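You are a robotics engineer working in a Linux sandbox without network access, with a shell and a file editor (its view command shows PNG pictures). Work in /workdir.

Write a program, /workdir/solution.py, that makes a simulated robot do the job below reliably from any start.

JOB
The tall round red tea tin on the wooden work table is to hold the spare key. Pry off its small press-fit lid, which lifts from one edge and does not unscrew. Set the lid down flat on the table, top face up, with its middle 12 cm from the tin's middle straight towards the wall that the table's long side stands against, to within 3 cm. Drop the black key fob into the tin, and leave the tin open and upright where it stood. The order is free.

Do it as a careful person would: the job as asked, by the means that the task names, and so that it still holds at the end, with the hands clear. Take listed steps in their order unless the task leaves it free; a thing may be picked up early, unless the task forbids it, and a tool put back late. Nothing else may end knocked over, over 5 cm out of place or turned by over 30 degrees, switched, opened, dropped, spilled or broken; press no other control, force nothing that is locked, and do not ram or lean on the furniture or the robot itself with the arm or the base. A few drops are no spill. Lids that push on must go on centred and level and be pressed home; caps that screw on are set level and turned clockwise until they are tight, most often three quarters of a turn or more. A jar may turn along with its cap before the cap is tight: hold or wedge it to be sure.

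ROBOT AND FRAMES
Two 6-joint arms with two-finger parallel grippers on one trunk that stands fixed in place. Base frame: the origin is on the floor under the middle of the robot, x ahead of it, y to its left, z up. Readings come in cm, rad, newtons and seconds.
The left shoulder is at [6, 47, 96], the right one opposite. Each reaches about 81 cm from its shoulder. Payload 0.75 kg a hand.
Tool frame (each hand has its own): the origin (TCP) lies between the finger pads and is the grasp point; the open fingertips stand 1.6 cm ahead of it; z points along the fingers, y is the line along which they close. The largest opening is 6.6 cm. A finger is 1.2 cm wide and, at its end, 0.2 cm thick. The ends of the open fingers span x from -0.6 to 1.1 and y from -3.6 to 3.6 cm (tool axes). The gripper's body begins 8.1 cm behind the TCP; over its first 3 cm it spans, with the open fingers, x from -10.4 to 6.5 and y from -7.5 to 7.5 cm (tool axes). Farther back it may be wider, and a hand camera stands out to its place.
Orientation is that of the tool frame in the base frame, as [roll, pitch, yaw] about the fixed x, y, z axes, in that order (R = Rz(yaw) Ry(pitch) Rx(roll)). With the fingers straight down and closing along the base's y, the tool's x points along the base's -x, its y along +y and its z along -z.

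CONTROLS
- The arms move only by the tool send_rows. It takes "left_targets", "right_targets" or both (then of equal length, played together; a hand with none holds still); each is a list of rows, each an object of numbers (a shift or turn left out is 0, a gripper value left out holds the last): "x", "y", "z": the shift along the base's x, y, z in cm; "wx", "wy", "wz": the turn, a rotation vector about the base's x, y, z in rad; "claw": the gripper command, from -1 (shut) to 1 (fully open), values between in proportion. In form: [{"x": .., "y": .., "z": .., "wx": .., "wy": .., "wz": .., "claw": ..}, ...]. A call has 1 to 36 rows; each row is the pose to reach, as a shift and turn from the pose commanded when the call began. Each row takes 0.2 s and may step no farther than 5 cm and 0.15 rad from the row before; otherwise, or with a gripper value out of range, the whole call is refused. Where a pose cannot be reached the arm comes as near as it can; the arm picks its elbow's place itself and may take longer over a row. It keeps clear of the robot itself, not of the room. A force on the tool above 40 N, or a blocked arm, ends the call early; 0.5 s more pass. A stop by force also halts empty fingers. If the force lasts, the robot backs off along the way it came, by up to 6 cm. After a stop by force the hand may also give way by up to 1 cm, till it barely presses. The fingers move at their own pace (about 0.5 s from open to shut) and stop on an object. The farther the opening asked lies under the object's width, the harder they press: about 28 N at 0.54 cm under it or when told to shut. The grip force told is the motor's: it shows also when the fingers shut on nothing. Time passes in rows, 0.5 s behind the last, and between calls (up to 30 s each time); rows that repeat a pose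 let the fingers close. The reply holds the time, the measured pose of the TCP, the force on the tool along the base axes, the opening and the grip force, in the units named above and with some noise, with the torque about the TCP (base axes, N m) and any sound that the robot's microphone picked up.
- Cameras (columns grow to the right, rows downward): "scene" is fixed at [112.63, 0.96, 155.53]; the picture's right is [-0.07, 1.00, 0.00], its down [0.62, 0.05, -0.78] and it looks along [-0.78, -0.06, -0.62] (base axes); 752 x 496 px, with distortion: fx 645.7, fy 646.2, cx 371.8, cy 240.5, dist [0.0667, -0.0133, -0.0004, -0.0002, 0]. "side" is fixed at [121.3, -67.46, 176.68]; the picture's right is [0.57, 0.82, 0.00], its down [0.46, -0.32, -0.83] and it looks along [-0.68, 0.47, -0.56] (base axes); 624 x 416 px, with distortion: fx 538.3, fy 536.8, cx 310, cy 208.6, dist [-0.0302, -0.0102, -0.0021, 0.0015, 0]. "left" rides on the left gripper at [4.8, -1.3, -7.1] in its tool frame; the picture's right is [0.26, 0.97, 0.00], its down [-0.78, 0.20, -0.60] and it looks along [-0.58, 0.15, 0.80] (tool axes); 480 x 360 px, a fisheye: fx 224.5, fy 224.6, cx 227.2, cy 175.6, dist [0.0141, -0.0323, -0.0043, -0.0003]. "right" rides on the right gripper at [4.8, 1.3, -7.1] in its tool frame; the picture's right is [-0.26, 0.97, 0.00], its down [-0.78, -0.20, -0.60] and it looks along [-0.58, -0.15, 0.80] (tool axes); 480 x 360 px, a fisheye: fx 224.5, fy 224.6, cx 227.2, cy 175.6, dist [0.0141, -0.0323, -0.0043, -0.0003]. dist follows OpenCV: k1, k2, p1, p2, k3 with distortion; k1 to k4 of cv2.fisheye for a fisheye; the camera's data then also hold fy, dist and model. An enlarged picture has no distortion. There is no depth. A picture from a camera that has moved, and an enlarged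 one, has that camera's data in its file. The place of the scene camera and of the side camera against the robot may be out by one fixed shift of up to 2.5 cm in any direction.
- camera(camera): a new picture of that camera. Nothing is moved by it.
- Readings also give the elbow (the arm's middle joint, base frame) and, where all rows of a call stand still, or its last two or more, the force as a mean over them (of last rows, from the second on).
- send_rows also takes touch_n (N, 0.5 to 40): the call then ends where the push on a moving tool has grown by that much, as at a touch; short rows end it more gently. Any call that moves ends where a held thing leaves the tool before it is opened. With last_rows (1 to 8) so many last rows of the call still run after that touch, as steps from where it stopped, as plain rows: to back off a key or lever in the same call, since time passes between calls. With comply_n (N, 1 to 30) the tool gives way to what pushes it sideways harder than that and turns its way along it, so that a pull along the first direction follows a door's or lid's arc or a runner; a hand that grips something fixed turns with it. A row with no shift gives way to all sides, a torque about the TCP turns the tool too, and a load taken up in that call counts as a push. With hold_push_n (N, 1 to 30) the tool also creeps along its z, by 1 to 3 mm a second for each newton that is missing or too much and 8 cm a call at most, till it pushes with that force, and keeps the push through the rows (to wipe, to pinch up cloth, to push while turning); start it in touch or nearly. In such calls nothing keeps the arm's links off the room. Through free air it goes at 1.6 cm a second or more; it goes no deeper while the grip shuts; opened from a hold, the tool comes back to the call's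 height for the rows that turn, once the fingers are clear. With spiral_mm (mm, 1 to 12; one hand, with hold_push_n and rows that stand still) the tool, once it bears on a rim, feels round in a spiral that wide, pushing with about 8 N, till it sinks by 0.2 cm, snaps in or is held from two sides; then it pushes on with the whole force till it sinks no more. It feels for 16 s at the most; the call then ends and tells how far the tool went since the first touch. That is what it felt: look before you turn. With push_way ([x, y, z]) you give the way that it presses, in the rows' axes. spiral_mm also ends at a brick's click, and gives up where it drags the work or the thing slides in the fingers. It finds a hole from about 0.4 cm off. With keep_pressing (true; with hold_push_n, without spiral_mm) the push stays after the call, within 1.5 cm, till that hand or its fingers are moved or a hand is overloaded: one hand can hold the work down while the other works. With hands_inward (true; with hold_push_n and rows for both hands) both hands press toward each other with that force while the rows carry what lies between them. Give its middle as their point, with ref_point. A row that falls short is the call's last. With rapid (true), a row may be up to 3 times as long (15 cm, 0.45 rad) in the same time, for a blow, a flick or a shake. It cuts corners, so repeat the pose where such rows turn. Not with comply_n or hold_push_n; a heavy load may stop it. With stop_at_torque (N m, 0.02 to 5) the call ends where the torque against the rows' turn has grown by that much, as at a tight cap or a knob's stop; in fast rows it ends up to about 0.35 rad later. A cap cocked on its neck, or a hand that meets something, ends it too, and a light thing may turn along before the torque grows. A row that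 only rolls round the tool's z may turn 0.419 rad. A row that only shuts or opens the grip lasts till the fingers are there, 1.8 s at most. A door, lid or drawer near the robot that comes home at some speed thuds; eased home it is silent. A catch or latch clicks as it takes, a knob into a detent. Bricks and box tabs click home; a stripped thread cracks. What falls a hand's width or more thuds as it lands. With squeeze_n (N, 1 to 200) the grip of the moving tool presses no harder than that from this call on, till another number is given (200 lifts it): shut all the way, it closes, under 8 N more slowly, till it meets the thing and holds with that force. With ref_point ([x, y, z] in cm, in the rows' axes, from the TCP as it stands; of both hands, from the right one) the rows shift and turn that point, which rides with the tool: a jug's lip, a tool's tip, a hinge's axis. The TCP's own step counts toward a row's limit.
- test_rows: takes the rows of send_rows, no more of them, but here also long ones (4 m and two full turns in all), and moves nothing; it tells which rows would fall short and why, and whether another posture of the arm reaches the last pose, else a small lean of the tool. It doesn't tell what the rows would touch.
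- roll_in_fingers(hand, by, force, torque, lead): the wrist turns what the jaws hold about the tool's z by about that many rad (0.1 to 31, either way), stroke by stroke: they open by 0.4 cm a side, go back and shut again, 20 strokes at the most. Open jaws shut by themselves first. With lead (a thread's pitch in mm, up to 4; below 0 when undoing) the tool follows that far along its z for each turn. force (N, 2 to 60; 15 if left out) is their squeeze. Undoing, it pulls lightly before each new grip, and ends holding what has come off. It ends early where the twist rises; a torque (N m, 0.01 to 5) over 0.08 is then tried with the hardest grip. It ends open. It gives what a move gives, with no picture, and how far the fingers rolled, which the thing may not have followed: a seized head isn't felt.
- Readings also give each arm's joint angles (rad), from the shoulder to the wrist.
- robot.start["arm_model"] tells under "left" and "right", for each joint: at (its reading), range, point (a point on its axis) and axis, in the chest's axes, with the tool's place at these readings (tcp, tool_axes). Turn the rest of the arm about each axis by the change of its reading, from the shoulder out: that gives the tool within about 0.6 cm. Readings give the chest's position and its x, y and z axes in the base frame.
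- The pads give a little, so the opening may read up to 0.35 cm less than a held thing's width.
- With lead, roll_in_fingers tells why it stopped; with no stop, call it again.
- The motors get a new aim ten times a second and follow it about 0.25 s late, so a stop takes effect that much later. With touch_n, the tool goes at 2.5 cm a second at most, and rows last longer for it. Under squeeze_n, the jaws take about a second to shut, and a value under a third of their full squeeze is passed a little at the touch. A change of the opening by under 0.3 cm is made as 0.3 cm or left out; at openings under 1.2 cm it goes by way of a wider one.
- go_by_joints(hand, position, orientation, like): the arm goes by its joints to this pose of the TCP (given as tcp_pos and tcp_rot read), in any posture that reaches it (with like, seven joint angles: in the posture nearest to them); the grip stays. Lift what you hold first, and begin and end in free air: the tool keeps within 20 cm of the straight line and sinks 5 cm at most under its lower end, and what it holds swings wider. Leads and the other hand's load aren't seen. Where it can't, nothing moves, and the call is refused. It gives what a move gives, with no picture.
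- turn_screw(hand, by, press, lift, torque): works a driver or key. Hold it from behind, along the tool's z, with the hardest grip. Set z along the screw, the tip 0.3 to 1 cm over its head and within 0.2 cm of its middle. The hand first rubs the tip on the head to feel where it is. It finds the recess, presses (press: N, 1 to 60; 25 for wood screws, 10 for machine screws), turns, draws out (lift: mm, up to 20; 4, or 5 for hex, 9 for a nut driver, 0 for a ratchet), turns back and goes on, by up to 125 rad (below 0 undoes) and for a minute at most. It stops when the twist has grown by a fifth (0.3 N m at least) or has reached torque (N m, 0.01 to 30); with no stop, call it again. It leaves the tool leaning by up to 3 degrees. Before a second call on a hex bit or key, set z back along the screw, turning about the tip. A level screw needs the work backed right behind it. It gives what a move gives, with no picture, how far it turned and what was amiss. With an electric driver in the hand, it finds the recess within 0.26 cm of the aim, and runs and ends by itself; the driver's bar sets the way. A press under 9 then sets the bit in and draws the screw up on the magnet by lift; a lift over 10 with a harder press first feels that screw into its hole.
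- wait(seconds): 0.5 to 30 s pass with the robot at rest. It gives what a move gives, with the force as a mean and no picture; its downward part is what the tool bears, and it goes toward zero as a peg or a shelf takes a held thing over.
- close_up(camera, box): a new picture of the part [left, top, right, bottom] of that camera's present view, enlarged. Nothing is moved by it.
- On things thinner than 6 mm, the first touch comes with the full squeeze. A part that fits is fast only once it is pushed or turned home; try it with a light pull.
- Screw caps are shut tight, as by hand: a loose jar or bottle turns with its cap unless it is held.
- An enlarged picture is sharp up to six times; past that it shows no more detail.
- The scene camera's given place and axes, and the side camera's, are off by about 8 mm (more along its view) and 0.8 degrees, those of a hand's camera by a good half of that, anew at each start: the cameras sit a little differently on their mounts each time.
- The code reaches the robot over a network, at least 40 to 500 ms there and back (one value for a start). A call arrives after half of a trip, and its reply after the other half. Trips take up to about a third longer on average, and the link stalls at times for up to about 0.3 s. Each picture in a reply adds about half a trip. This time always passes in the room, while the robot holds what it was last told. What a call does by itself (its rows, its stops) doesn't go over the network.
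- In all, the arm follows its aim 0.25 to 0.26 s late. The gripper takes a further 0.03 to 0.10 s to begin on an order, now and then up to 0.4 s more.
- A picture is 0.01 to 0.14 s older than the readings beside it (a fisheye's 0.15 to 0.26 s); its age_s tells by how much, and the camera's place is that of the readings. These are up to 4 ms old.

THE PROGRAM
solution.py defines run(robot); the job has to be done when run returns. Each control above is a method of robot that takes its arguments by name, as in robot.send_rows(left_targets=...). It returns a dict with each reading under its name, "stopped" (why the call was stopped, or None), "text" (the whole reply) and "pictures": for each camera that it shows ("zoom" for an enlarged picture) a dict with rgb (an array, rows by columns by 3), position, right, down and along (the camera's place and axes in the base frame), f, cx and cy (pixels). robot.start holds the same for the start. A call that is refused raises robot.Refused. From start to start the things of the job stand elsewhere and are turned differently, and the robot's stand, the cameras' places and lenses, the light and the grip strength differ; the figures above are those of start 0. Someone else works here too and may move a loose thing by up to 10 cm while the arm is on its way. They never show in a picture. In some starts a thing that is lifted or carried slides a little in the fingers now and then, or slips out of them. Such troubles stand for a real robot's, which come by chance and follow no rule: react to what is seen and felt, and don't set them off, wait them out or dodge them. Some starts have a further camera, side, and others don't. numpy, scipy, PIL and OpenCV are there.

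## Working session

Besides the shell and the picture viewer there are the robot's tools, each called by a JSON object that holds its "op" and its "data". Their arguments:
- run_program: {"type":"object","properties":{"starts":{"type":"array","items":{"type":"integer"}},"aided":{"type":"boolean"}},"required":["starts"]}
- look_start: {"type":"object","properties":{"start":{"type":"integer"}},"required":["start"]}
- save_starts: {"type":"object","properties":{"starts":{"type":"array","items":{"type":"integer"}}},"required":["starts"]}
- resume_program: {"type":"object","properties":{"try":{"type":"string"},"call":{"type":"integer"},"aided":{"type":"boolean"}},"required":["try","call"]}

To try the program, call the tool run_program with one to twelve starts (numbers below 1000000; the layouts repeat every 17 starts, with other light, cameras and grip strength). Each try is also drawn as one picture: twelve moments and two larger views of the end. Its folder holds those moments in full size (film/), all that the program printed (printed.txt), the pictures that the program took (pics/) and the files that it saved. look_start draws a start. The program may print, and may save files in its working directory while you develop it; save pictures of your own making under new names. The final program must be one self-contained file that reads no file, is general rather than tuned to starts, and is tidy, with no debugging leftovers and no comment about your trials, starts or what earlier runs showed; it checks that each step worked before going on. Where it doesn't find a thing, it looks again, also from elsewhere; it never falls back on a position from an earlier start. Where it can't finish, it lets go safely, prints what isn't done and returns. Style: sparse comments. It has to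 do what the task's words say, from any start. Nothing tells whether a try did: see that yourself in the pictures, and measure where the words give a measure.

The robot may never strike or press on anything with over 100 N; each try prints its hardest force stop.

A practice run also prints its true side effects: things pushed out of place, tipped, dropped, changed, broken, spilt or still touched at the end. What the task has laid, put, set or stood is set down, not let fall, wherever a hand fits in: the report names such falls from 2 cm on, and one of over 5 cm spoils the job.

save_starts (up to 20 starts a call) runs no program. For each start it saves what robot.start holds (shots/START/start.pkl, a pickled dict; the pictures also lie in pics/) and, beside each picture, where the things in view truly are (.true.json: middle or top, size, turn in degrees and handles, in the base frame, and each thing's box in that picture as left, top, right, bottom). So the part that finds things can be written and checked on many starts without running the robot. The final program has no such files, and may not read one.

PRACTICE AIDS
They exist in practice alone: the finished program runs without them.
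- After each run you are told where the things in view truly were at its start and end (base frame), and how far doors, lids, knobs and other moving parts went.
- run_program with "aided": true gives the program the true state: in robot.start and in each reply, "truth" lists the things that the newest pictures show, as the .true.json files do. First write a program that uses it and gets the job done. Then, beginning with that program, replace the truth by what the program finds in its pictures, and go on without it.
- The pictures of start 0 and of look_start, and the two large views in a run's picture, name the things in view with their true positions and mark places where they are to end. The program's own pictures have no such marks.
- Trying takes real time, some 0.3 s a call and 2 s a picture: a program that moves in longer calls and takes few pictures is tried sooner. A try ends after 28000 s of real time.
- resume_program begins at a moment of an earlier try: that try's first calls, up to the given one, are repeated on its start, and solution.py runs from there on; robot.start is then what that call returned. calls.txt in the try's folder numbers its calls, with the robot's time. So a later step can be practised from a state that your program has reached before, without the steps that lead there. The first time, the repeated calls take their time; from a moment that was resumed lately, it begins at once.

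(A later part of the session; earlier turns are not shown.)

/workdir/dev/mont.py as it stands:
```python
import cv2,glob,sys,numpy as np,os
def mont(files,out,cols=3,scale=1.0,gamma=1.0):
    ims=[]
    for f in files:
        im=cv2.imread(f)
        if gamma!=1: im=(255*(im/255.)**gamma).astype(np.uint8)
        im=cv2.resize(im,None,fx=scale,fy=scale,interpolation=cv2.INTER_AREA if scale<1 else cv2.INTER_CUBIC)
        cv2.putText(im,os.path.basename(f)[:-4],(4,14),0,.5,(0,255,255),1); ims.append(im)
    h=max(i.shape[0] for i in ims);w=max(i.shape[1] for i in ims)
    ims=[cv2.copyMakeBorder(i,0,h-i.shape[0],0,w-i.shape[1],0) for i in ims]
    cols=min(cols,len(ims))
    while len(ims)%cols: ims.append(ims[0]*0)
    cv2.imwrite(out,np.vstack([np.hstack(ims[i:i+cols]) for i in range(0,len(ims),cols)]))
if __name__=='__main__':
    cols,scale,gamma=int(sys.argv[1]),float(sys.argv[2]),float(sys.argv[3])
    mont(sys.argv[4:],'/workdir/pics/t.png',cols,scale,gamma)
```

```bash
cd /workdir/dev; awk '/drop_fob$/{p++} p==1' ../runs/023_start61/log.txt | grep -v "  pic" | sed 's/ L\[[-0-9., ]*\] y[-0-9]* t[0-9]*//' | cut -c1-175 | head -150
```

```text
  56   73.5 drop_fob
  56   73.5 plan_fob
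  56   73.5 plan_fob -> ('right', array([3.14, 0.2 , 0.  ])) 0.2s
  56   73.5 take
  57   82.8   rows r 12 [ 11.85  15.46 -15.05]  -> [ 41.32 -31.94 101.87] [-3.09  0.12  3.06] F [2. 1. 7.] o 6.6  
  58   85.6   rows r 9 [ -2.4   15.01 -13.33]  -> [ 38.83 -16.91  88.36] [-3.13  0.2   3.06] F [3. 2. 6.] o 6.6  
  59   85.6   fit fob [ 41.82 -17.7   78.19] moved [ 0.23 -0.74 -0.52] up [ 0.03 -0.    1.  ] s 1.00 m 1.00 d 0.18
  59   85.6   fit wood True 64 [0.18 0.23 0.26]
  60   88.4   rows r 5 [ 1.83 -0.88 -5.53]  -> [ 40.51 -17.84  82.83] [3.14 0.17 3.1 ] F [0. 2. 5.] o 6.6  
  61   88.4   fit fob [ 41.9  -17.65  78.45] moved [0.08 0.06 0.26] up [0.03 0.01 1.  ] s 1.00 m 1.00 d 0.03
  62   90.8   rows r 3 [ 1.2   0.55 -1.93]  -> [ 41.26 -17.68  80.49] [-3.13  0.16  3.09] F [-10. -10.   5.] o 6.6  
  63   90.8   fit fob [ 42.   -17.7   78.52] moved [ 0.1  -0.05  0.07] up [0.03 0.01 1.  ] s 1.00 m 1.00 d 0.03
  64   92.8   rows r 1 [-0.42 -0.38 -0.71]  -> [ 41.36 -17.68  80.2 ] [-3.13  0.17  3.09] F [3. 4. 7.] o 6.6  T[56.1, 2.5, 87.3] y135 t0 F[43.0, -17.5, 78.7] y-4 t0
  65   94.1   rows r 1 [-0.01 -0.   -0.35]  -> [ 41.33 -17.73  79.74] [-3.13  0.16  3.09] F [-2. -2.  5.] o 6.6  T[56.1, 2.5, 87.3] y135 t0 F[43.0, -17.5, 78.7] y-4 t0
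  66   95.1   rows r 1 [-0.01 -0.   -0.35]  -> [ 41.31 -17.76  79.64] [-3.13  0.16  3.09] F [-2. -3. 10.] o 6.58  T[56.1, 2.5, 87.3] y135 t0 F[43.0, -17.5, 78.7] y-4 t0
  67   96.2   rows r 1 [-0.01 -0.   -0.35]  -> [ 41.33 -17.74  79.62] [-3.13  0.17  3.09] F [ 1. -1. 16.] o 6.53  T[56.1, 2.5, 87.3] y135 t0 F[43.0, -17.5, 78.7] y-4 t0
  68   97.3   rows r 1 [0.42 0.37 1.91]  -> [ 41.31 -17.74  79.64] [-3.13  0.17  3.09] F [ 5.  4. -4.] o 6.56  T[56.1, 2.5, 87.3] y135 t0 F[43.0, -17.5, 78.7] y-4 t0
  69   98.4   rows r 1 [-0.  -0.   0.2]  -> [ 41.24 -17.67  79.64] [-3.13  0.17  3.09] F [ 4.  4. -6.] o 6.6  
  70  100.3   rows r 3 [0 0 0] -1 -> [ 41.21 -17.74  79.68] [-3.13  0.17  3.09] F [6. 6. 0.] o 3.28  
  71  102.0   rows r 4 [0.2  0.39 4.34]  -> [ 41.34 -17.36  83.32] [-3.13  0.16  3.09] F [-2. -1. -9.] o 3.3  T[56.1, 2.5, 87.3] y135 t0 F[43.1, -17.2, 81.6] y-4 t9
  72  102.0   fit fob [ 42.11 -17.31  81.61] moved [-0.01  0.1  -0.54] up [0.18 0.   0.98] s 0.88 m 0.99 d 0.03
  73  107.3   rows r 12 [ 0.39  5.08 10.94]  -> [ 42.07 -11.96  95.88] [ 2.81 -0.08  2.64] F [-10.  -7.  -0.] o 3.28  T[56.1, 2.5, 87.3] y135 t0 F[43.5, -11.8, 93.8] y-24 t30
  74  110.5   rows r 12 [5.4  7.97 7.34]  -> [ 47.41  -3.94 102.81] [ 2.65 -0.83  2.01] F [-16. -12.  -2.] o 3.28  T[56.1, 2.5, 87.3] y135 t0 F[47.9, -3.0, 100.3] y-48 t70
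  75  113.5   rows r 10 [7.94 5.63 2.83]  -> [ 55.78   1.67 105.54] [-3.14 -1.22  1.29] F [-22. -14.  -4.] o 3.28  T[56.1, 2.5, 87.3] y135 t0 F[55.9, 3.3, 103.2] y-145 t88
  76  113.5   fit fob [ 56.39   3.09 104.51] moved [ 0.09 -0.03  0.05] up [-0.27 -0.96  0.01] s 0.86 m 0.99 d 0.03
  76  113.5   fit tin [56.66  2.16 96.52] moved [ 0.55 -0.88 -0.08] up [-0.04 -0.01  1.  ] s 0.82 m 0.95 d 0.08
  77  116.4   rows r 4 [ 0.16 -1.09 -2.  ]  -> [ 55.94   0.95 104.06] [-3.13 -1.23  1.3 ] F [4. 4. 4.] o 3.28  T[56.1, 2.5, 87.3] y135 t0 F[56.0, 2.7, 101.7] y-157 t89
  78  116.4   fit fob [ 56.48   2.39 103.01] moved [-0.05  0.   -0.03] up [-0.26 -0.97  0.01] s 0.87 m 0.97 d 0.04
  78  116.4   fit tin [56.6   2.17 96.62] moved [-0.06  0.02  0.1 ] up [-0.04 -0.02  1.  ] s 0.73 m 0.96 d 0.10
  79  119.1   rows r 4 [ 0.13 -0.23 -1.48]  -> [ 55.92   0.63 102.84] [-3.14 -1.24  1.31] F [4. 2. 7.] o 3.28  T[56.1, 2.5, 87.3] y135 t0 F[56.0, 2.4, 100.5] y-159 t89
  80  119.1   fit fob [ 56.49   2.07 101.79] moved [ 0.04 -0.01 -0.01] up [-0.25 -0.97  0.  ] s 0.86 m 0.94 d 0.04
  80  119.1   fit tin [56.47  1.93 97.3 ] moved [-0.13 -0.24  0.68] up [-0.1  -0.05  0.99] s 0.62 m 0.88 d 0.20
  81  121.4   rows r 1 [-0.31 -0.27  2.3 ]  -> [ 55.96   0.47 102.11] [ 3.13 -1.23  1.32] F [23. 15. -2.] o 3.28  T[56.1, 2.5, 87.3] y135 t0 F[56.0, 2.2, 99.7] y-142 t89
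  82  122.5   rows r 1 [-0.15 -0.03 -0.35]  -> [ 55.91   0.44 101.84] [ 3.13 -1.23  1.32] F [23. 13. -1.] o 3.28  T[56.1, 2.5, 87.3] y135 t0 F[56.0, 2.1, 99.5] y-140 t89
  83  123.8   rows r 1 [-0.11 -0.02 -0.35]  -> [ 55.85   0.36 101.37] [ 3.14 -1.23  1.31] F [21. 13. -3.] o 3.28  T[56.1, 2.5, 87.3] y135 t0 F[55.9, 2.1, 99.0] y-145 t89
  84  124.8   rows r 1 [ 0.12  0.14 -3.22]  -> [ 55.68   0.39 101.13] [ 3.14 -1.23  1.31] F [5. 2. 5.] o 3.28  T[56.1, 2.5, 87.3] y135 t0 F[55.7, 2.1, 98.8] y-150 t89
  85  125.9   rows r 1 [ 0.09 -0.03 -0.35]  -> [ 55.68   0.4  101.01] [ 3.14 -1.24  1.31] F [6. 2. 6.] o 3.28  T[56.1, 2.5, 87.3] y135 t0 F[55.7, 2.1, 98.7] y-157 t89
  86  127.0   rows r 1 [ 0.13 -0.09 -0.35]  -> [ 55.72   0.41 101.  ] [ 3.14 -1.24  1.31] F [3. 2. 7.] o 3.28  T[56.1, 2.5, 87.3] y135 t0 F[55.7, 2.2, 98.7] y-166 t89
  87  128.1   rows r 1 [0.16 0.08 0.56]  -> [ 55.77   0.43 100.99] [-3.1  -1.24  1.27] F [-11.  -8.   3.] o 3.28  T[56.1, 2.5, 87.3] y135 t0 F[55.8, 2.2, 98.6] y-170 t89
  88  129.7   rows r 3 [-0.61  0.43  6.1 ]  -> [ 55.79   0.85 103.23] [-3.13 -1.23  1.31] F [ -1.  -1. -10.] o 3.28  T[56.1, 2.5, 87.3] y135 t0 F[55.8, 2.6, 100.9] y-148 t88
  89  129.7   fit fob [ 56.34   2.3  102.25] moved [-0.01  0.02  0.09] up [-0.25 -0.97  0.01] s 0.87 m 0.95 d 0.04
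  89  129.7   fit tin [56.42  1.84 97.76] moved [-0.05 -0.1   0.46] up [-0.14 -0.07  0.99] s 0.61 m 0.87 d 0.24
  90  132.2   rows r 3 [ 0.41 -0.48  1.15]  -> [ 56.01   0.69 104.49] [ 3.14 -1.23  1.32] F [ 7.  4. -6.] o 3.28  T[56.1, 2.5, 87.3] y135 t0 F[56.1, 2.4, 102.2] y-151 t89
  91  132.2   fit fob [ 56.54   2.12 103.46] moved [-0.02 -0.03 -0.05] up [-0.25 -0.97  0.01] s 0.87 m 0.97 d 0.04
  91  132.2   fit tin [56.37  1.87 97.47] moved [-0.06  0.03 -0.3 ] up [-0.14 -0.1   0.99] s 0.66 m 0.79 d 0.23
  91  132.2   fit tin [56.34  1.82 97.61] moved [-0.08 -0.01 -0.15] up [-0.15 -0.1   0.98] s 0.65 m 0.79 d 0.18
  92  135.0   rows r 4 [-0.24 -0.44 -2.01]  -> [ 55.77   0.24 103.09] [-3.14 -1.23  1.31] F [25. 15. -1.] o 3.28  T[56.1, 2.5, 87.3] y135 t0 F[55.8, 2.0, 100.8] y-156 t89
  93  135.0   fit fob [ 56.35   1.69 102.06] moved [ 0.04  0.02 -0.01] up [-0.26 -0.97  0.  ] s 0.87 m 0.95 d 0.04
  93  135.0   fit tin [56.36  1.64 98.12] moved [-0.   -0.23  0.65] up [-0.15 -0.1   0.98] s 0.59 m 0.76 d 0.27
  93  135.0   fit tin [56.42  1.8  97.66] moved [ 0.06 -0.07  0.2 ] up [-0.13 -0.09  0.99] s 0.62 m 0.74 d 0.19
  94  137.4   rows r 1 [ 0.54  0.11 -2.38]  -> [ 56.    -0.01 102.99] [ 3.12 -1.24  1.33] F [-10.  -5.  -1.] o 3.28  T[56.1, 2.5, 87.3] y135 t0 F[56.1, 1.7, 100.6] y-153 t89
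  95  138.5   rows r 1 [-0.09 -0.04 -0.99]  -> [ 56.07  -0.12 102.79] [ 3.12 -1.24  1.32] F [3. 1. 4.] o 3.28  T[56.1, 2.5, 87.3] y135 t0 F[56.1, 1.6, 100.4] y-154 t89
  96  139.6   rows r 1 [-0.13  0.2  -0.38]  -> [ 56.04  -0.03 102.57] [ 3.13 -1.24  1.31] F [4. 2. 6.] o 3.28  T[56.1, 2.5, 87.3] y135 t0 F[56.1, 1.7, 100.2] y-159 t89
  97  140.6   rows r 1 [-0.06  0.04 -0.36]  -> [ 55.92   0.02 102.19] [ 3.13 -1.24  1.31] F [5. 1. 5.] o 3.28  T[56.1, 2.5, 87.3] y135 t0 F[56.0, 1.7, 99.8] y-157 t89
  98  141.7   rows r 1 [ 0.05 -0.06 -0.35]  -> [ 55.86   0.08 101.89] [ 3.13 -1.24  1.32] F [4. 1. 6.] o 3.28  T[56.1, 2.5, 87.3] y135 t0 F[55.9, 1.8, 99.5] y-158 t89
  99  142.7   rows r 1 [ 0.2  -0.27 -0.34]  -> [ 55.94  -0.08 101.6 ] [ 3.13 -1.24  1.32] F [3. 3. 5.] o 3.28  T[56.1, 2.5, 87.3] y135 t0 F[56.0, 1.7, 99.2] y-157 t89
 100  143.8   rows r 1 [ 0.02 -0.05 -0.35]  -> [ 56.03  -0.13 101.2 ] [ 3.12 -1.24  1.32] F [2. 2. 6.] o 3.28  T[56.1, 2.5, 87.3] y135 t0 F[56.0, 1.6, 98.9] y-154 t89
 101  144.9   rows r 1 [-0.1  -0.05 -0.34]  -> [ 55.99  -0.16 101.07] [ 3.13 -1.25  1.32] F [13.  7.  6.] o 3.28  T[56.1, 2.5, 87.3] y135 t0 F[56.0, 1.6, 98.7] y-176 t90
 102  146.0   rows r 1 [-0.07 -0.04 -0.35]  -> [ 56.    -0.17 101.07] [ 3.12 -1.25  1.32] F [14.  8.  9.] o 3.28  T[56.1, 2.5, 87.3] y135 t0 F[56.0, 1.6, 98.7] y165 t90
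 103  147.2   rows r 1 [0.17 0.09 0.6 ]  -> [ 56.09  -0.16 101.07] [ 3.12 -1.25  1.32] F [6. 1. 6.] o 3.28  T[56.1, 2.5, 87.3] y135 t0 F[56.1, 1.6, 98.7] y165 t90
 104  148.6   rows r 3 [-0.25  0.33  5.6 ]  -> [ 56.25   0.12 102.84] [-3.14 -1.23  1.3 ] F [-1. -2. -9.] o 3.28  T[56.1, 2.5, 87.3] y135 t0 F[56.3, 1.8, 100.5] y-147 t89
 105  148.6   fit fob [ 56.82   1.55 101.84] moved [-0.02 -0.01  0.04] up [-0.27 -0.96  0.02] s 0.86 m 0.93 d 0.04
 105  148.6   fit tin [56.34  1.71 97.81] moved [-0.02  0.08 -0.31] up [-0.14 -0.12  0.98] s 0.65 m 0.73 d 0.23
 105  148.6   fit tin [56.32  1.64 98.03] moved [-0.04  0.   -0.09] up [-0.15 -0.12  0.98] s 0.64 m 0.75 d 0.18
 106  151.7   rows r 5 [-0.81  0.51  1.86]  -> [ 55.43   0.74 104.67] [ 3.13 -1.23  1.31] F [-0.  1. -9.] o 3.28  T[56.1, 2.5, 87.3] y135 t0 F[55.5, 2.4, 102.4] y-146 t89
 107  151.7   fit fob [ 56.02   2.16 103.68] moved [ 0.02 -0.01  0.01] up [-0.26 -0.97  0.01] s 0.86 m 0.96 d 0.04
 107  151.7   fit tin [56.36  1.77 98.07] moved [0.04 0.13 0.05] up [-0.16 -0.08  0.98] s 0.59 m 0.84 d 0.30
 108  154.4   rows r 3 [-0.16 -0.61 -1.99]  -> [ 55.04   0.32 103.53] [ 3.13 -1.23  1.33] F [23. 14. -2.] o 3.28  T[56.1, 2.5, 87.3] y135 t0 F[55.1, 2.0, 101.2] y-142 t89
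 109  154.4   fit fob [ 55.59   1.74 102.48] moved [-0.02 -0.01 -0.06] up [-0.25 -0.97  0.01] s 0.86 m 0.96 d 0.04
 109  154.4   fit tin [56.22  1.55 98.55] moved [-0.14 -0.22  0.48] up [-0.19 -0.1   0.98] s 0.54 m 0.77 d 0.34
 109  154.4   fit tin [56.27  1.66 98.18] moved [-0.09 -0.11  0.1 ] up [-0.17 -0.11  0.98] s 0.55 m 0.76 d 0.22
 110  156.5   rows r 1 [ 0.47  0.19 -2.33]  -> [ 55.18   0.19 103.68] [ 3.13 -1.24  1.33] F [-15.  -8.   0.] o 3.28  T[56.1, 2.5, 87.3] y135 t0 F[55.2, 1.9, 101.3] y-154 t89
 111  157.7   rows r 1 [ 0.17  0.02 -0.36]  -> [ 55.28   0.24 103.23] [ 3.13 -1.24  1.33] F [-17. -10.  -0.] o 3.28  T[56.1, 2.5, 87.3] y135 t0 F[55.3, 2.0, 100.9] y-156 t89
 112  158.8   rows r 1 [-0.23 -0.21 -1.15]  -> [ 55.23   0.02 102.43] [ 3.13 -1.23  1.33] F [5. 4. 5.] o 3.28  T[56.1, 2.5, 87.3] y135 t0 F[55.3, 1.7, 100.1] y-141 t89
 113  159.9   rows r 1 [-0.01  0.02 -0.46]  -> [ 55.27   0.   102.05] [ 3.14 -1.23  1.32] F [-3. -2.  4.] o 3.28  T[56.1, 2.5, 87.3] y135 t0 F[55.3, 1.7, 99.7] y-144 t89
 114  161.0   rows r 1 [-0.07 -0.02 -0.35]  -> [ 55.23  -0.01 101.84] [ 3.14 -1.23  1.32] F [4. 2. 5.] o 3.28  T[56.0, 2.5, 87.3] y135 t0 F[55.2, 1.7, 99.5] y-146 t89
 115  162.1   rows r 1 [-0.04 -0.04 -0.35]  -> [ 55.07  -0.04 101.4 ] [-3.14 -1.23  1.32] F [4. 3. 5.] o 3.28  T[56.0, 2.5, 87.4] y135 t1 F[55.1, 1.7, 99.0] y-146 t89
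 116  163.2   rows r 1 [ 0.11 -0.09 -0.35]  -> [ 55.15  -0.09 101.16] [ 3.14 -1.23  1.32] F [3. 0. 4.] o 3.28  T[56.0, 2.5, 87.3] y135 t1 F[55.1, 1.6, 98.8] y-145 t89
 117  164.3   rows r 1 [ 0.   -0.08 -0.37]  -> [ 55.19  -0.16 101.1 ] [ 3.13 -1.24  1.33] F [7. 3. 6.] o 3.28  T[56.0, 2.5, 87.3] y135 t0 F[55.2, 1.6, 98.7] y-150 t89
 118  165.3   rows r 1 [-0.03 -0.01 -0.35]  -> [ 55.23  -0.2  101.07] [ 3.12 -1.25  1.34] F [12.  8.  8.] o 3.28  T[56.1, 2.5, 87.3] y135 t0 F[55.2, 1.6, 98.7] y-165 t89
 119  166.5   rows r 1 [0.19 0.13 0.71]  -> [ 55.27  -0.18 101.09] [ 3.14 -1.24  1.32] F [-11.  -6.   3.] o 3.28  T[56.1, 2.5, 87.3] y135 t0 F[55.3, 1.6, 98.7] y-169 t89
 120  168.0   rows r 3 [-0.33  0.43  5.97]  -> [ 55.52   0.27 103.47] [-3.13 -1.23  1.31] F [-1. -1. -8.] o 3.28  T[56.1, 2.5, 87.3] y135 t0 F[55.6, 2.0, 101.1] y-152 t89
 121  168.0   fit fob [ 56.09   1.73 102.62] moved [0.03 0.04 0.2 ] up [-0.25 -0.97  0.01] s 0.85 m 0.96 d 0.05
 121  168.0   fit tin [56.19  1.42 98.87] moved [-0.03 -0.13  0.32] up [-0.2  -0.13  0.97] s 0.56 m 0.78 d 0.34
 121  168.0   fit tin [56.21  1.5  98.63] moved [-0.01 -0.05  0.08] up [-0.19 -0.12  0.97] s 0.56 m 0.79 d 0.21
 122  170.2   rows r 1 [ 0.11 -0.44 -0.7 ]  -> [ 55.47   0.27 103.52] [ 3.14 -1.23  1.33] F [24. 17. -2.] o 3.28  T[56.1, 2.5, 87.3] y135 t0 F[55.5, 2.0, 101.2] y-146 t89
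 123  171.4   rows r 1 [ 0.07 -0.21 -0.32]  -> [ 55.53   0.02 103.18] [ 3.13 -1.23  1.33] F [23. 15. -2.] o 3.28  T[56.1, 2.5, 87.3] y135 t0 F[55.6, 1.7, 100.8] y-139 t89
 124  172.4   rows r 1 [ 0.31  0.17 -3.86]  -> [ 55.57  -0.   102.38] [-3.14 -1.23  1.32] F [2. 0. 6.] o 3.28  T[56.1, 2.5, 87.3] y135 t0 F[55.6, 1.7, 100.0] y-144 t88
 125  173.8   rows r 1 [-0.29 -0.28  2.3 ]  -> [ 55.49  -0.06 101.83] [-3.13 -1.23  1.31] F [21. 12. -2.] o 3.28  T[56.1, 2.5, 87.3] y135 t0 F[55.5, 1.6, 99.4] y-147 t88
 126  174.9   rows r 1 [-0.03 -0.18 -0.32]  -> [ 55.44  -0.18 101.41] [-3.12 -1.23  1.3 ] F [22. 14. -1.] o 3.28  T[56.1, 2.5, 87.3] y135 t0 F[55.4, 1.5, 99.0] y-149 t88
 127  176.0   rows r 1 [ 0.   -0.14 -0.33]  -> [ 55.37  -0.37 101.12] [-3.13 -1.23  1.3 ] F [24. 14. -2.] o 3.28  T[56.1, 2.5, 87.3] y135 t0 F[55.4, 1.3, 98.7] y-150 t88
 128  177.1   rows r 1 [ 0.21  0.09 -2.96]  -> [ 55.4   -0.42 101.1 ] [-3.13 -1.24  1.31] F [15. 10.  7.] o 3.28  T[56.1, 2.5, 87.3] y135 t0 F[55.4, 1.3, 98.7] y-164 t89
 129  178.2   rows r 1 [ 0.01  0.03 -0.36]  -> [ 55.39  -0.43 101.1 ] [-3.14 -1.24  1.32] F [8. 6. 7.] o 3.28  T[56.1, 2.5, 87.3] y135 t0 F[55.4, 1.3, 98.7] y-166 t89
 130  179.4   rows r 1 [0.16 0.11 0.57]  -> [ 55.41  -0.4  101.1 ] [-3.14 -1.24  1.32] F [ 1. -0.  6.] o 3.28  T[56.1, 2.5, 87.3] y135 t0 F[55.4, 1.3, 98.7] y-166 t89
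 131  180.9   rows r 3 [-0.4   0.59  6.27]  -> [ 55.75   0.09 103.68] [-3.14 -1.23  1.32] F [-3. -1. -9.] o 3.28  T[56.1, 2.5, 87.3] y135 t0 F[55.8, 1.8, 101.4] y-151 t89
 132  180.9   fit fob [ 56.31   1.56 102.69] moved [-0.02  0.01 -0.14] up [-0.25 -0.97  0.01] s 0.86 m 0.96 d 0.04
 132  180.9   fit tin [56.22  1.5  98.37] moved [ 0.01 -0.   -0.25] up [-0.18 -0.16  0.97] s 0.59 m 0.72 d 0.31
 132  180.9   fit tin [56.21  1.45 98.52] moved [-0.   -0.05 -0.1 ] up [-0.19 -0.16  0.97] s 0.59 m 0.73 d 0.20
 133  183.2   rows r 1 [ 0.79 -0.23 -3.6 ]  -> [ 55.97  -0.05 103.49] [ 3.13 -1.23  1.33] F [-10.  -6.   0.] o 3.28  T[56.1, 2.5, 87.3] y135 t0 F[56.0, 1.7, 101.1] y-148 t89
 134  184.2   rows r 1 [-0.01 -0.17 -0.48]  -> [ 56.01  -0.1  103.27] [ 3.13 -1.23  1.33] F [4. 3. 5.] o 3.28  T[56.1, 2.5, 87.3] y135 t0 F[56.1, 1.6, 100.9] y-151 t89
 135  185.3   rows r 1 [ 0.01 -0.15 -0.32]  -> [ 55.98  -0.3  102.75] [-3.14 -1.23  1.32] F [5. 4. 4.] o 3.28  T[56.1, 2.5, 87.3] y135 t0 F[56.0, 1.4, 100.4] y-150 t89
 136  186.4   rows r 1 [-0.02 -0.06 -0.35]  -> [ 55.97  -0.34 102.53] [ 3.14 -1.23  1.32] F [5. 3. 6.] o 3.28  T[56.1, 2.5, 87.3] y135 t0 F[56.0, 1.4, 100.2] y-151 t89
 137  187.4   rows r 1 [-0.03 -0.06 -0.34]  -> [ 55.77  -0.43 101.9 ] [-3.13 -1.23  1.32] F [6. 4. 5.] o 3.28  T[56.1, 2.5, 87.3] y135 t0 F[55.8, 1.3, 99.5] y-150 t89
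 138  188.6   rows r 1 [ 0.14 -0.1  -0.35]  -> [ 55.98  -0.61 101.91] [ 3.14 -1.23  1.33] F [3. 2. 4.] o 3.28  T[56.1, 2.5, 87.3] y135 t0 F[56.0, 1.1, 99.5] y-150 t89
 139  189.7   rows r 1 [-0.23  0.27 -0.38]  -> [ 55.92  -0.5  101.61] [-3.14 -1.24  1.32] F [5. 1. 5.] o 3.28  T[56.1, 2.5, 87.3] y135 t0 F[55.9, 1.2, 99.2] y-153 t89
 140  190.7   rows r 1 [-0.03 -0.09 -0.34]  -> [ 55.83  -0.56 101.17] [-3.14 -1.23  1.32] F [6. 2. 5.] o 3.28  T[56.1, 2.5, 87.3] y135 t0 F[55.8, 1.2, 98.8] y-150 t89
 141  191.8   rows r 1 [ 0.18 -0.27 -0.33]  -> [ 55.86  -0.58 101.12] [ 3.13 -1.24  1.33] F [5. 3. 6.] o 3.28  T[56.1, 2.5, 87.3] y135 t0 F[55.9, 1.2, 98.7] y-154 t89
 142  192.9   rows r 1 [ 0.   -0.12 -0.33]  -> [ 55.89  -0.63 101.09] [ 3.13 -1.25  1.33] F [9. 6. 8.] o 3.28  T[56.1, 2.5, 87.3] y135 t0 F[55.9, 1.1, 98.7] y-174 t90
 143  194.1   rows r 1 [0.07 0.05 0.29]  -> [ 55.91  -0.63 101.09] [ 3.14 -1.25  1.32] F [-9. -4.  4.] o 3.28  T[56.1, 2.5, 87.3] y135 t0 F[55.9, 1.1, 98.7] y-177 t90
 144  195.6   rows r 3 [-0.34  0.74  5.73]  -> [ 56.14  -0.2  103.17] [-3.13 -1.23  1.31] F [-3. -1. -8.] o 3.28  T[56.1, 2.5, 87.3] y135 t0 F[56.2, 1.5, 100.8] y-147 t88
 145  195.6   fit fob [ 56.72   1.24 102.24] moved [ 0.03 -0.03  0.06] up [-0.26 -0.97  0.02] s 0.85 m 0.93 d 0.04
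 145  195.6   fit tin [56.26  1.38 98.58] moved [ 0.06 -0.07  0.06] up [-0.18 -0.16  0.97] s 0.60 m 0.73 d 0.29
 145  195.6   fit tin [56.26  1.39 98.54] moved [ 0.05 -0.06  0.01] up [-0.18 -0.16  0.97] s 0.60 m 0.73 d 0.20
 146  198.5   rows r 5 [-0.84  0.72  2.03]  -> [ 55.35   0.63 104.8 ] [-3.13 -1.23  1.3 ] F [ 0. -2. -8.] o 3.28  T[56.1, 2.5, 87.3] y135 t0 F[55.4, 2.3, 102.5] y-150 t88
 147  198.5   fit fob [ 55.86   2.08 103.79] moved [-0.07  0.01 -0.08] up [-0.25 -0.97  0.01] s 0.87 m 0.97 d 0.04
 147  198.5   fit tin [56.31  1.75 98.13] moved [ 0.05  0.37 -0.45] up [-0.16 -0.07  0.98] s 0.59 m 0.85 d 0.30
 148  201.3   rows r 3 [-0.41 -0.24 -1.76]  -> [ 54.99   0.41 103.77] [ 3.12 -1.23  1.32] F [25. 15. -2.] o 3.28  T[56.1, 2.5, 87.3] y135 t0 F[55.1, 2.1, 101.4] y-143 t89
 149  201.3   fit fob [ 55.55   1.84 102.72] moved [ 0.02 -0.02 -0.05] up [-0.26 -0.97  0.01] s 0.86 m 0.94 d 0.04
 149  201.3   fit tin [56.26  1.61 98.39] moved [-0.05 -0.14  0.26] up [-0.17 -0.08  0.98] s 0.56 m 0.84 d 0.32
 150  203.4   rows r 1 [ 0.51 -0.12 -2.96]  -> [ 54.93   0.36 103.51] [ 3.11 -1.24  1.33] F [7. 4. 3.] o 3.28  T[56.1, 2.5, 87.3] y135 t0 F[55.0, 2.1, 101.2] y-139 t89
 151  204.4   rows r 1 [ 0.1  -0.05 -0.35]  -> [ 54.93   0.37 103.42] [ 3.11 -1.24  1.33] F [1. 0. 4.] o 3.28  T[56.1, 2.5, 87.3] y135 t0 F[55.0, 2.1, 101.1] y-141 t89
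 152  205.6   rows r 1 [ 0.09 -0.07 -0.35]  -> [ 55.07   0.32 103.15] [ 3.1  -1.24  1.34] F [2. 1. 5.] o 3.28  T[56.1, 2.5, 87.3] y135 t0 F[55.2, 2.0, 100.8] y-138 t89
 153  206.7   rows r 1 [-0.01 -0.06 -0.34]  -> [ 55.03   0.23 102.81] [ 3.1  -1.24  1.34] F [5. 3. 6.] o 3.28  T[56.1, 2.5, 87.3] y135 t0 F[55.1, 2.0, 100.5] y-142 t89
 154  207.7   rows r 1 [-0.02 -0.   -0.37]  -> [ 55.03   0.16 102.51] [ 3.09 -1.24  1.35] F [5. 2. 6.] o 3.28  T[56.0, 2.5, 87.3] y135 t0 F[55.1, 1.9, 100.2] y-133 t89
 155  208.8   rows r 1 [-0.04  0.03 -0.36]  -> [ 55.09   0.18 102.17] [ 3.1  -1.24  1.35] F [3. 0. 6.] o 3.28  T[56.0, 2.5, 87.3] y135 t0 F[55.2, 1.9, 99.8] y-133 t89
 156  210.0   rows r 1 [-0.11 -0.03 -0.34]  -> [ 55.01   0.12 101.74] [ 3.1  -1.24  1.34] F [6. 2. 4.] o 3.28  T[56.0, 2.5, 87.3] y135 t1 F[55.1, 1.8, 99.4] y-138 t89
 157  211.1   rows r 1 [-0.04 -0.03 -0.35]  -> [ 54.91   0.06 101.32] [ 3.1  -1.24  1.34] F [6. 2. 5.] o 3.28  T[55.9, 2.5, 87.4] y135 t1 F[55.0, 1.8, 99.0] y-136 t89
 158  212.2   rows r 1 [ 0.05 -0.02 -0.35]  -> [ 54.96   0.04 101.12] [ 3.1  -1.24  1.34] F [2. 1. 5.] o 3.28  T[55.9, 2.5, 87.4] y135 t1 F[55.0, 1.8, 98.8] y-134 t89
 159  213.2   rows r 1 [-0.01 -0.02 -0.35]  -> [ 55.     0.01 101.07] [ 3.1  -1.25  1.34] F [6. 3. 6.] o 3.28  T[56.0, 2.5, 87.3] y135 t1 F[55.1, 1.7, 98.7] y-155 t90
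 160  214.2   rows r 1 [-0.03 -0.01 -0.35]  -> [ 55.03  -0.   101.06] [ 3.09 -1.25  1.35] F [4. 2. 7.] o 3.28  T[56.0, 2.5, 87.3] y135 t0 F[55.1, 1.7, 98.7] y-164 t90
 161  215.5   rows r 1 [0.19 0.13 0.7 ]  -> [ 55.15  -0.01 101.05] [ 3.09 -1.25  1.34] F [-12.  -9.   2.] o 3.28  T[56.0, 2.5, 87.3] y135 t0 F[55.2, 1.7, 98.7] y-149 t90
 162  217.1   rows r 3 [-0.37  0.38  5.59]  -> [ 55.22   0.46 103.01] [ 3.1  -1.23  1.34] F [ -1.  -0. -10.] o 3.28  T[56.1, 2.5, 87.3] y135 t0 F[55.3, 2.2, 100.7] y-129 t89
 163  217.1   fit fob [ 55.81   1.91 101.97] moved [0.02 0.02 0.01] up [-0.26 -0.96  0.  ] s 0.86 m 0.95 d 0.05
 163  217.1   fit tin [56.21  1.56 98.42] moved [-0.05 -0.05  0.02] up [-0.18 -0.09  0.98] s 0.57 m 0.80 d 0.32
 163  217.1   fit tin [56.21  1.57 98.39] moved [-0.04 -0.04 -0.  ] up [-0.18 -0.09  0.98] s 0.57 m 0.80 d 0.21
 164  220.3   rows r 5 [ 0.91 -0.05 -0.91]  -> [ 55.68   0.54 105.07] [ 3.13 -1.24  1.32] F [-23. -13.  -4.] o 3.28  T[56.1, 2.5, 87.3] y135 t0 F[55.8, 2.3, 102.8] y-155 t89
 165  220.3   fit fob [ 56.25   1.97 104.03] moved [ 0.   -0.02 -0.  ] up [-0.26 -0.97  0.  ] s 0.86 m 0.96 d 0.04
 165  220.3   fit tin [56.27  1.68 98.08] moved [ 0.06  0.12 -0.34] up [-0.17 -0.1   0.98] s 0.62 m 0.81 d 0.28
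 166  223.0   rows r 4 [-0.7  -0.63  1.12]  -> [ 55.41   0.14 103.78] [-3.14 -1.23  1.31] F [23. 14. -1.] o 3.28  T[56.1, 2.5, 87.3] y135 t0 F[55.5, 1.9, 101.4] y-149 t89
 167  223.0   fit fob [ 55.96   1.6  102.73] moved [-0.02  0.03  0.  ] up [-0.26 -0.97  0.01] s 0.87 m 0.96 d 0.04
 167  223.0   fit tin [56.29  1.63 98.2 ] moved [ 0.02 -0.05  0.13] up [-0.16 -0.1   0.98] s 0.59 m 0.81 d 0.29
 168  225.0   rows r 1 [ 0.54  0.3  -2.92]  -> [ 55.51   0.12 103.78] [ 3.13 -1.24  1.32] F [6. 3. 6.] o 3.28  T[56.1, 2.5, 87.3] y135 t0 F[55.6, 1.9, 101.4] y-152 t89
 169  226.0   rows r 1 [ 0.07  0.08 -0.37]  -> [ 55.54   0.19 103.21] [-3.14 -1.23  1.3 ] F [-9. -5.  2.] o 3.28  T[56.1, 2.5, 87.3] y135 t0 F[55.6, 1.9, 100.9] y-153 t89
 170  227.1   rows r 1 [-0.15 -0.18 -1.02]  -> [ 55.33   0.16 102.46] [-3.13 -1.23  1.29] F [4. 2. 6.] o 3.28  T[56.1, 2.5, 87.3] y135 t0 F[55.4, 1.9, 100.1] y-155 t89
 171  228.2   rows r 1 [ 0.14 -0.13 -0.35]  -> [ 55.51   0.02 102.07] [-3.12 -1.23  1.29] F [-1.  0.  4.] o 3.28  T[56.1, 2.5, 87.3] y135 t0 F[55.5, 1.7, 99.7] y-155 t89
 172  229.3   rows r 1 [ 0.11 -0.09 -0.34]  -> [ 55.62  -0.02 101.93] [-3.13 -1.23  1.3 ] F [3. 3. 5.] o 3.28  T[56.1, 2.5, 87.3] y135 t0 F[55.6, 1.7, 99.6] y-155 t89
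 173  230.4   rows r 1 [-0.11 -0.04 -0.34]  -> [ 55.47  -0.13 101.34] [-3.12 -1.23  1.29] F [5. 3. 5.] o 3.28  T[56.1, 2.5, 87.3] y135 t0 F[55.5, 1.6, 99.0] y-155 t89
 174  231.5   rows r 1 [ 0.03 -0.01 -0.53]  -> [ 55.53  -0.21 101.12] [-3.12 -1.23  1.29] F [4. 3. 6.] o 3.28  T[56.1, 2.5, 87.3] y135 t0 F[55.5, 1.5, 98.7] y-153 t88
 175  232.6   rows r 1 [-0.05  0.03 -0.36]  -> [ 55.57  -0.16 101.09] [-3.13 -1.23  1.29] F [4. 1. 6.] o 3.28  T[56.1, 2.5, 87.3] y135 t0 F[55.6, 1.6, 98.7] y-157 t89
 176  233.7   rows r 1 [0.11 0.07 0.42]  -> [ 55.59  -0.16 101.09] [-3.12 -1.23  1.28] F [-13.  -8.   2.] o 3.28  T[56.1, 2.5, 87.3] y135 t0 F[55.6, 1.6, 98.7] y-160 t89
```

```bash
cd /workdir; python3 dev/mont.py 3 1.2 1 runs/023_start61/fit076_tin* runs/023_start61/fit078_tin* runs/023_start61/fit080_tin* runs/023_start61/fit089_tin* runs/023_start61/fit109_tin_7[56]* runs/023_start61/fit080_fob*; ls runs/023_start61/fit109*; cd runs; for d in 018_* 023_*; do echo "== $d"; awk '/drop_fob$/{p=1} /survey$/{p=0} p' $d/log.txt | grep "fit tin" | head -6 | cut -c13-130; done 2>/dev/null | head -90
```

```text
runs/023_start61/fit109_fob_94.jpg
runs/023_start61/fit109_tin_75.jpg
== 018_start42
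  fit tin [38.69 19.12 95.59] moved [-0.1   0.03 -1.01] up [-0.03 -0.05  1.  ] s 0.70 m 1.00 d 0.13
  fit tin [38.57 19.03 95.61] moved [-0.12 -0.08  0.02] up [-0.04 -0.06  1.  ] s 0.68 m 0.99 d 0.11
  fit tin [38.49 19.05 95.81] moved [-0.08  0.01  0.2 ] up [-0.04 -0.05  1.  ] s 0.59 m 0.99 d 0.12
  fit tin [38.38 18.99 95.9 ] moved [-0.1  -0.06  0.09] up [-0.04 -0.05  1.  ] s 0.53 m 0.98 d 0.13
== 018_start43
  fit tin [42.37 13.41 97.29] moved [ 0.64 -0.66  0.69] up [-0.04 -0.03  1.  ] s 0.87 m 1.00 d 0.10
  fit tin [42.25 13.29 97.31] moved [-0.12 -0.12  0.02] up [-0.05 -0.03  1.  ] s 0.74 m 1.00 d 0.13
  fit tin [42.14 13.24 97.36] moved [-0.12 -0.05  0.05] up [-0.05 -0.03  1.  ] s 0.62 m 0.99 d 0.10
== 018_start44
  fit tin [56.57  2.13 96.92] moved [ 0.45 -0.96  0.32] up [-0.05 -0.01  1.  ] s 0.63 m 0.96 d 0.19
  fit tin [56.53  2.21 96.6 ] moved [-0.04  0.07 -0.32] up [-0.03 -0.01  1.  ] s 0.65 m 0.96 d 0.16
  fit tin [56.54  2.17 96.64] moved [ 0.01 -0.04  0.04] up [-0.03 -0.01  1.  ] s 0.62 m 0.96 d 0.16
  fit tin [56.53  2.13 96.75] moved [-0.01 -0.04  0.11] up [-0.03 -0.01  1.  ] s 0.58 m 0.98 d 0.14
== 018_start45
  fit tin [43.   22.31 94.53] moved [-1.43  2.23 -2.07] up [0.09 0.07 0.99] s 0.80 m 0.95 d 0.09
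  fit tin [43.07 22.36 94.76] moved [0.06 0.05 0.24] up [0.11 0.06 0.99] s 0.89 m 1.00 d 0.07
  fit tin [43.25 22.53 94.79] moved [0.19 0.17 0.03] up [0.1  0.06 0.99] s 0.82 m 1.00 d 0.08
  fit tin [43.43 22.73 94.9 ] moved [0.18 0.2  0.11] up [0.1  0.05 0.99] s 0.74 m 1.00 d 0.10
  fit tin [43.59 22.93 94.93] moved [0.16 0.19 0.03] up [0.09 0.06 0.99] s 0.72 m 1.00 d 0.09
  fit tin [43.66 23.15 95.03] moved [0.07 0.23 0.1 ] up [0.09 0.05 0.99] s 0.60 m 1.00 d 0.11
== 018_start46
== 018_start47
  fit tin [37.87 11.7  96.21] moved [-0.4  -0.35 -0.39] up [0.04 0.06 1.  ] s 0.46 m 0.98 d 0.05
  fit tin [37.85 11.8  96.17] moved [-0.02  0.1  -0.03] up [0.04 0.06 1.  ] s 0.52 m 0.95 d 0.04
  fit tin [37.87 11.93 96.17] moved [ 0.02  0.13 -0.  ] up [0.03 0.06 1.  ] s 0.69 m 0.88 d 0.03
  fit tin [37.89 12.04 96.17] moved [0.02 0.11 0.  ] up [0.02 0.06 1.  ] s 0.77 m 0.90 d 0.03
  fit tin [37.88 12.14 96.21] moved [-0.01  0.1   0.03] up [0.02 0.06 1.  ] s 0.77 m 0.88 d 0.03
== 018_start48
  fit tin [42.93 25.72 97.83] moved [0.66 0.56 1.23] up [0.04 0.06 1.  ] s 0.37 m 0.72 d 0.06
  fit tin [42.93 25.81 97.84] moved [0.66 0.65 1.24] up [0.04 0.07 1.  ] s 0.35 m 0.95 d 0.04
  fit tin [43.03 25.69 98.06] moved [ 0.1  -0.13  0.23] up [0.04 0.05 1.  ] s 0.44 m 0.90 d 0.04
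  fit tin [43.07 25.91 98.05] moved [ 0.04  0.22 -0.01] up [0.04 0.08 1.  ] s 0.70 m 0.83 d 0.03
  fit tin [43.22 26.02 98.01] moved [ 0.14  0.11 -0.04] up [0.04 0.08 1.  ] s 0.71 m 0.81 d 0.02
== 018_start49
  fit tin [53.58 22.54 97.24] moved [ 0.96 -0.85  0.64] up [-0.03 -0.03  1.  ] s 0.39 m 0.95 d 0.05
  fit tin [53.53 22.57 97.34] moved [-0.05  0.04  0.1 ] up [-0.03 -0.03  1.  ] s 0.42 m 0.94 d 0.04
  fit tin [53.45 22.47 97.36] moved [-0.08 -0.11  0.02] up [-0.04 -0.04  1.  ] s 0.68 m 0.83 d 0.03
  fit tin [53.41 22.41 97.37] moved [-0.04 -0.05  0.01] up [-0.04 -0.04  1.  ] s 0.73 m 0.81 d 0.02
== 018_start50
  fit tin [43.15 -0.05 96.86] moved [ 1.37 -0.39  0.26] up [-0.06 -0.02  1.  ] s 0.65 m 0.92 d 0.11
  fit tin [43.23 -0.03 97.13] moved [0.08 0.02 0.26] up [-0.07 -0.02  1.  ] s 0.67 m 0.93 d 0.12
  fit tin [43.15 -0.06 97.19] moved [-0.08 -0.04  0.06] up [-0.07 -0.02  1.  ] s 0.63 m 0.97 d 0.13
  fit tin [43.11 -0.08 97.18] moved [-0.04 -0.02 -0.01] up [-0.07 -0.02  1.  ] s 0.62 m 0.96 d 0.13
== 018_start51
  fit tin [56.2  18.09 96.07] moved [ 0.23  0.08 -0.53] up [0.01 0.07 1.  ] s 0.90 m 0.99 d 0.08
  fit tin [56.21 18.22 96.09] moved [0.01 0.13 0.02] up [0.01 0.08 1.  ] s 0.92 m 1.00 d 0.06
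  fit tin [56.22 18.35 96.1 ] moved [0.02 0.13 0.01] up [0.01 0.08 1.  ] s 0.88 m 0.99 d 0.07
  fit tin [56.22 18.49 96.14] moved [-0.    0.15  0.04] up [0.01 0.07 1.  ] s 0.80 m 1.00 d 0.08
  fit tin [56.26 18.54 96.16] moved [0.04 0.05 0.02] up [0.01 0.08 1.  ] s 0.78 m 1.00 d 0.08
== 018_start52
  fit tin [56.25 10.89 96.78] moved [ 0.01 -1.01  0.18] up [-0.01  0.01  1.  ] s 0.95 m 1.00 d 0.06
  fit tin [56.24 10.8  96.91] moved [-0.   -0.09  0.13] up [-0.01  0.01  1.  ] s 1.00 m 1.00 d 0.06
  fit tin [56.23 10.86 96.92] moved [-0.01  0.05  0.01] up [-0.01  0.02  1.  ] s 0.94 m 0.94 d 0.07
  fit tin [56.2  10.9  96.88] moved [-0.03  0.05 -0.04] up [-0.01  0.02  1.  ] s 0.75 m 0.96 d 0.09
  fit tin [56.23 10.89 96.85] moved [ 0.03 -0.02 -0.03] up [-0.01  0.02  1.  ] s 0.69 m 0.95 d 0.15
== 018_start53
  fit tin [42.44 13.69 96.41] moved [ 0.34  1.57 -0.19] up [ 0.02 -0.05  1.  ] s 0.57 m 1.00 d 0.25
  fit tin [42.44 13.81 95.99] moved [ 0.    0.13 -0.42] up [ 0.02 -0.03  1.  ] s 0.70 m 1.00 d 0.13
  fit tin [42.45 13.75 96.13] moved [ 0.01 -0.06  0.14] up [ 0.01 -0.04  1.  ] s 0.68 m 0.99 d 0.15
  fit tin [42.49 13.8  96.2 ] moved [0.04 0.05 0.07] up [ 0.01 -0.04  1.  ] s 0.62 m 1.00 d 0.16
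  fit tin [42.51 13.85 96.17] moved [ 0.03  0.05 -0.03] up [ 0.01 -0.04  1.  ] s 0.58 m 0.99 d 0.17
== 023_start44
  fit tin [56.61  2.03 96.92] moved [ 0.31 -1.    0.32] up [-0.06 -0.02  1.  ] s 0.62 m 0.95 d 0.21
  fit tin [56.54  2.07 96.74] moved [-0.07  0.04 -0.19] up [-0.03 -0.01  1.  ] s 0.62 m 0.94 d 0.16
  fit tin [56.57  2.07 96.8 ] moved [0.03 0.   0.07] up [-0.03 -0.01  1.  ] s 0.58 m 0.94 d 0.17
  fit tin [56.58  2.08 96.72] moved [ 0.01  0.   -0.08] up [-0.03 -0.01  1.  ] s 0.58 m 0.95 d 0.16
== 023_start46
  fit tin [62.27 18.35 96.58] moved [ 0.6   0.79 -0.02] up [ 0.03 -0.04  1.  ] s 0.57 m 0.99 d 0.03
  fit tin [62.3  18.3  96.59] moved [ 0.03 -0.06  0.01] up [ 0.02 -0.05  1.  ] s 0.83 m 1.00 d 0.03
  fit tin [62.36 18.19 96.69] moved [ 0.06 -0.11  0.09] up [ 0.01 -0.05  1.  ] s 0.80 m 0.97 d 0.02
  fit tin [62.38 18.14 96.71] moved [ 0.01 -0.05  0.02] up [ 0.01 -0.05  1.  ] s 0.74 m 0.96 d 0.03
== 023_start60
  fit tin [42.15 13.32 96.75] moved [ 0.58 -0.15  0.15] up [-0.03 -0.03  1.  ] s 0.98 m 0.98 d 0.09
  fit tin [41.93 12.92 96.85] moved [-0.21 -0.4   0.11] up [-0.04 -0.03  1.  ] s 1.00 m 0.99 d 0.09
  fit tin [41.81 12.8  96.88] moved [-0.12 -0.12  0.03] up [-0.04 -0.02  1.  ] s 0.84 m 0.99 d 0.07
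  fit tin [41.79 12.74 96.9 ] moved [-0.02 -0.06  0.02] up [-0.04 -0.02  1.  ] s 0.78 m 0.99 d 0.07
== 023_start61
  fit tin [56.66  2.16 96.52] moved [ 0.55 -0.88 -0.08] up [-0.04 -0.01  1.  ] s 0.82 m 0.95 d 0.08
  fit tin [56.6   2.17 96.62] moved [-0.06  0.02  0.1 ] up [-0.04 -0.02  1.  ] s 0.73 m 0.96 d 0.10
  fit tin [56.47  1.93 97.3 ] moved [-0.13 -0.24  0.68] up [-0.1  -0.05  0.99] s 0.62 m 0.88 d 0.20
  fit tin [56.42  1.84 97.76] moved [-0.05 -0.1   0.46] up [-0.14 -0.07  0.99] s 0.61 m 0.87 d 0.24
  fit tin [56.37  1.87 97.47] moved [-0.06  0.03 -0.3 ] up [-0.14 -0.1   0.99] s 0.66 m 0.79 d 0.23
  fit tin [56.34  1.82 97.61] moved [-0.08 -0.01 -0.15] up [-0.15 -0.1   0.98] s 0.65 m 0.79 d 0.18
== 023_start62
  fit tin [42.02 22.48 95.  ] moved [-1.64  2.18 -1.6 ] up [0.11 0.04 0.99] s 0.61 m 0.98 d 0.21
  fit tin [42.16 22.51 94.66] moved [ 0.14  0.04 -0.34] up [0.1  0.06 0.99] s 0.91 m 1.00 d 0.07
  fit tin [42.28 22.67 94.67] moved [0.13 0.16 0.01] up [0.1  0.06 0.99] s 0.91 m 1.00 d 0.06
  fit tin [42.46 22.9  94.7 ] moved [0.18 0.23 0.03] up [0.1  0.06 0.99] s 0.78 m 1.00 d 0.08
  fit tin [42.62 23.12 94.76] moved [0.16 0.23 0.06] up [0.09 0.06 0.99] s 0.74 m 1.00 d 0.08
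```

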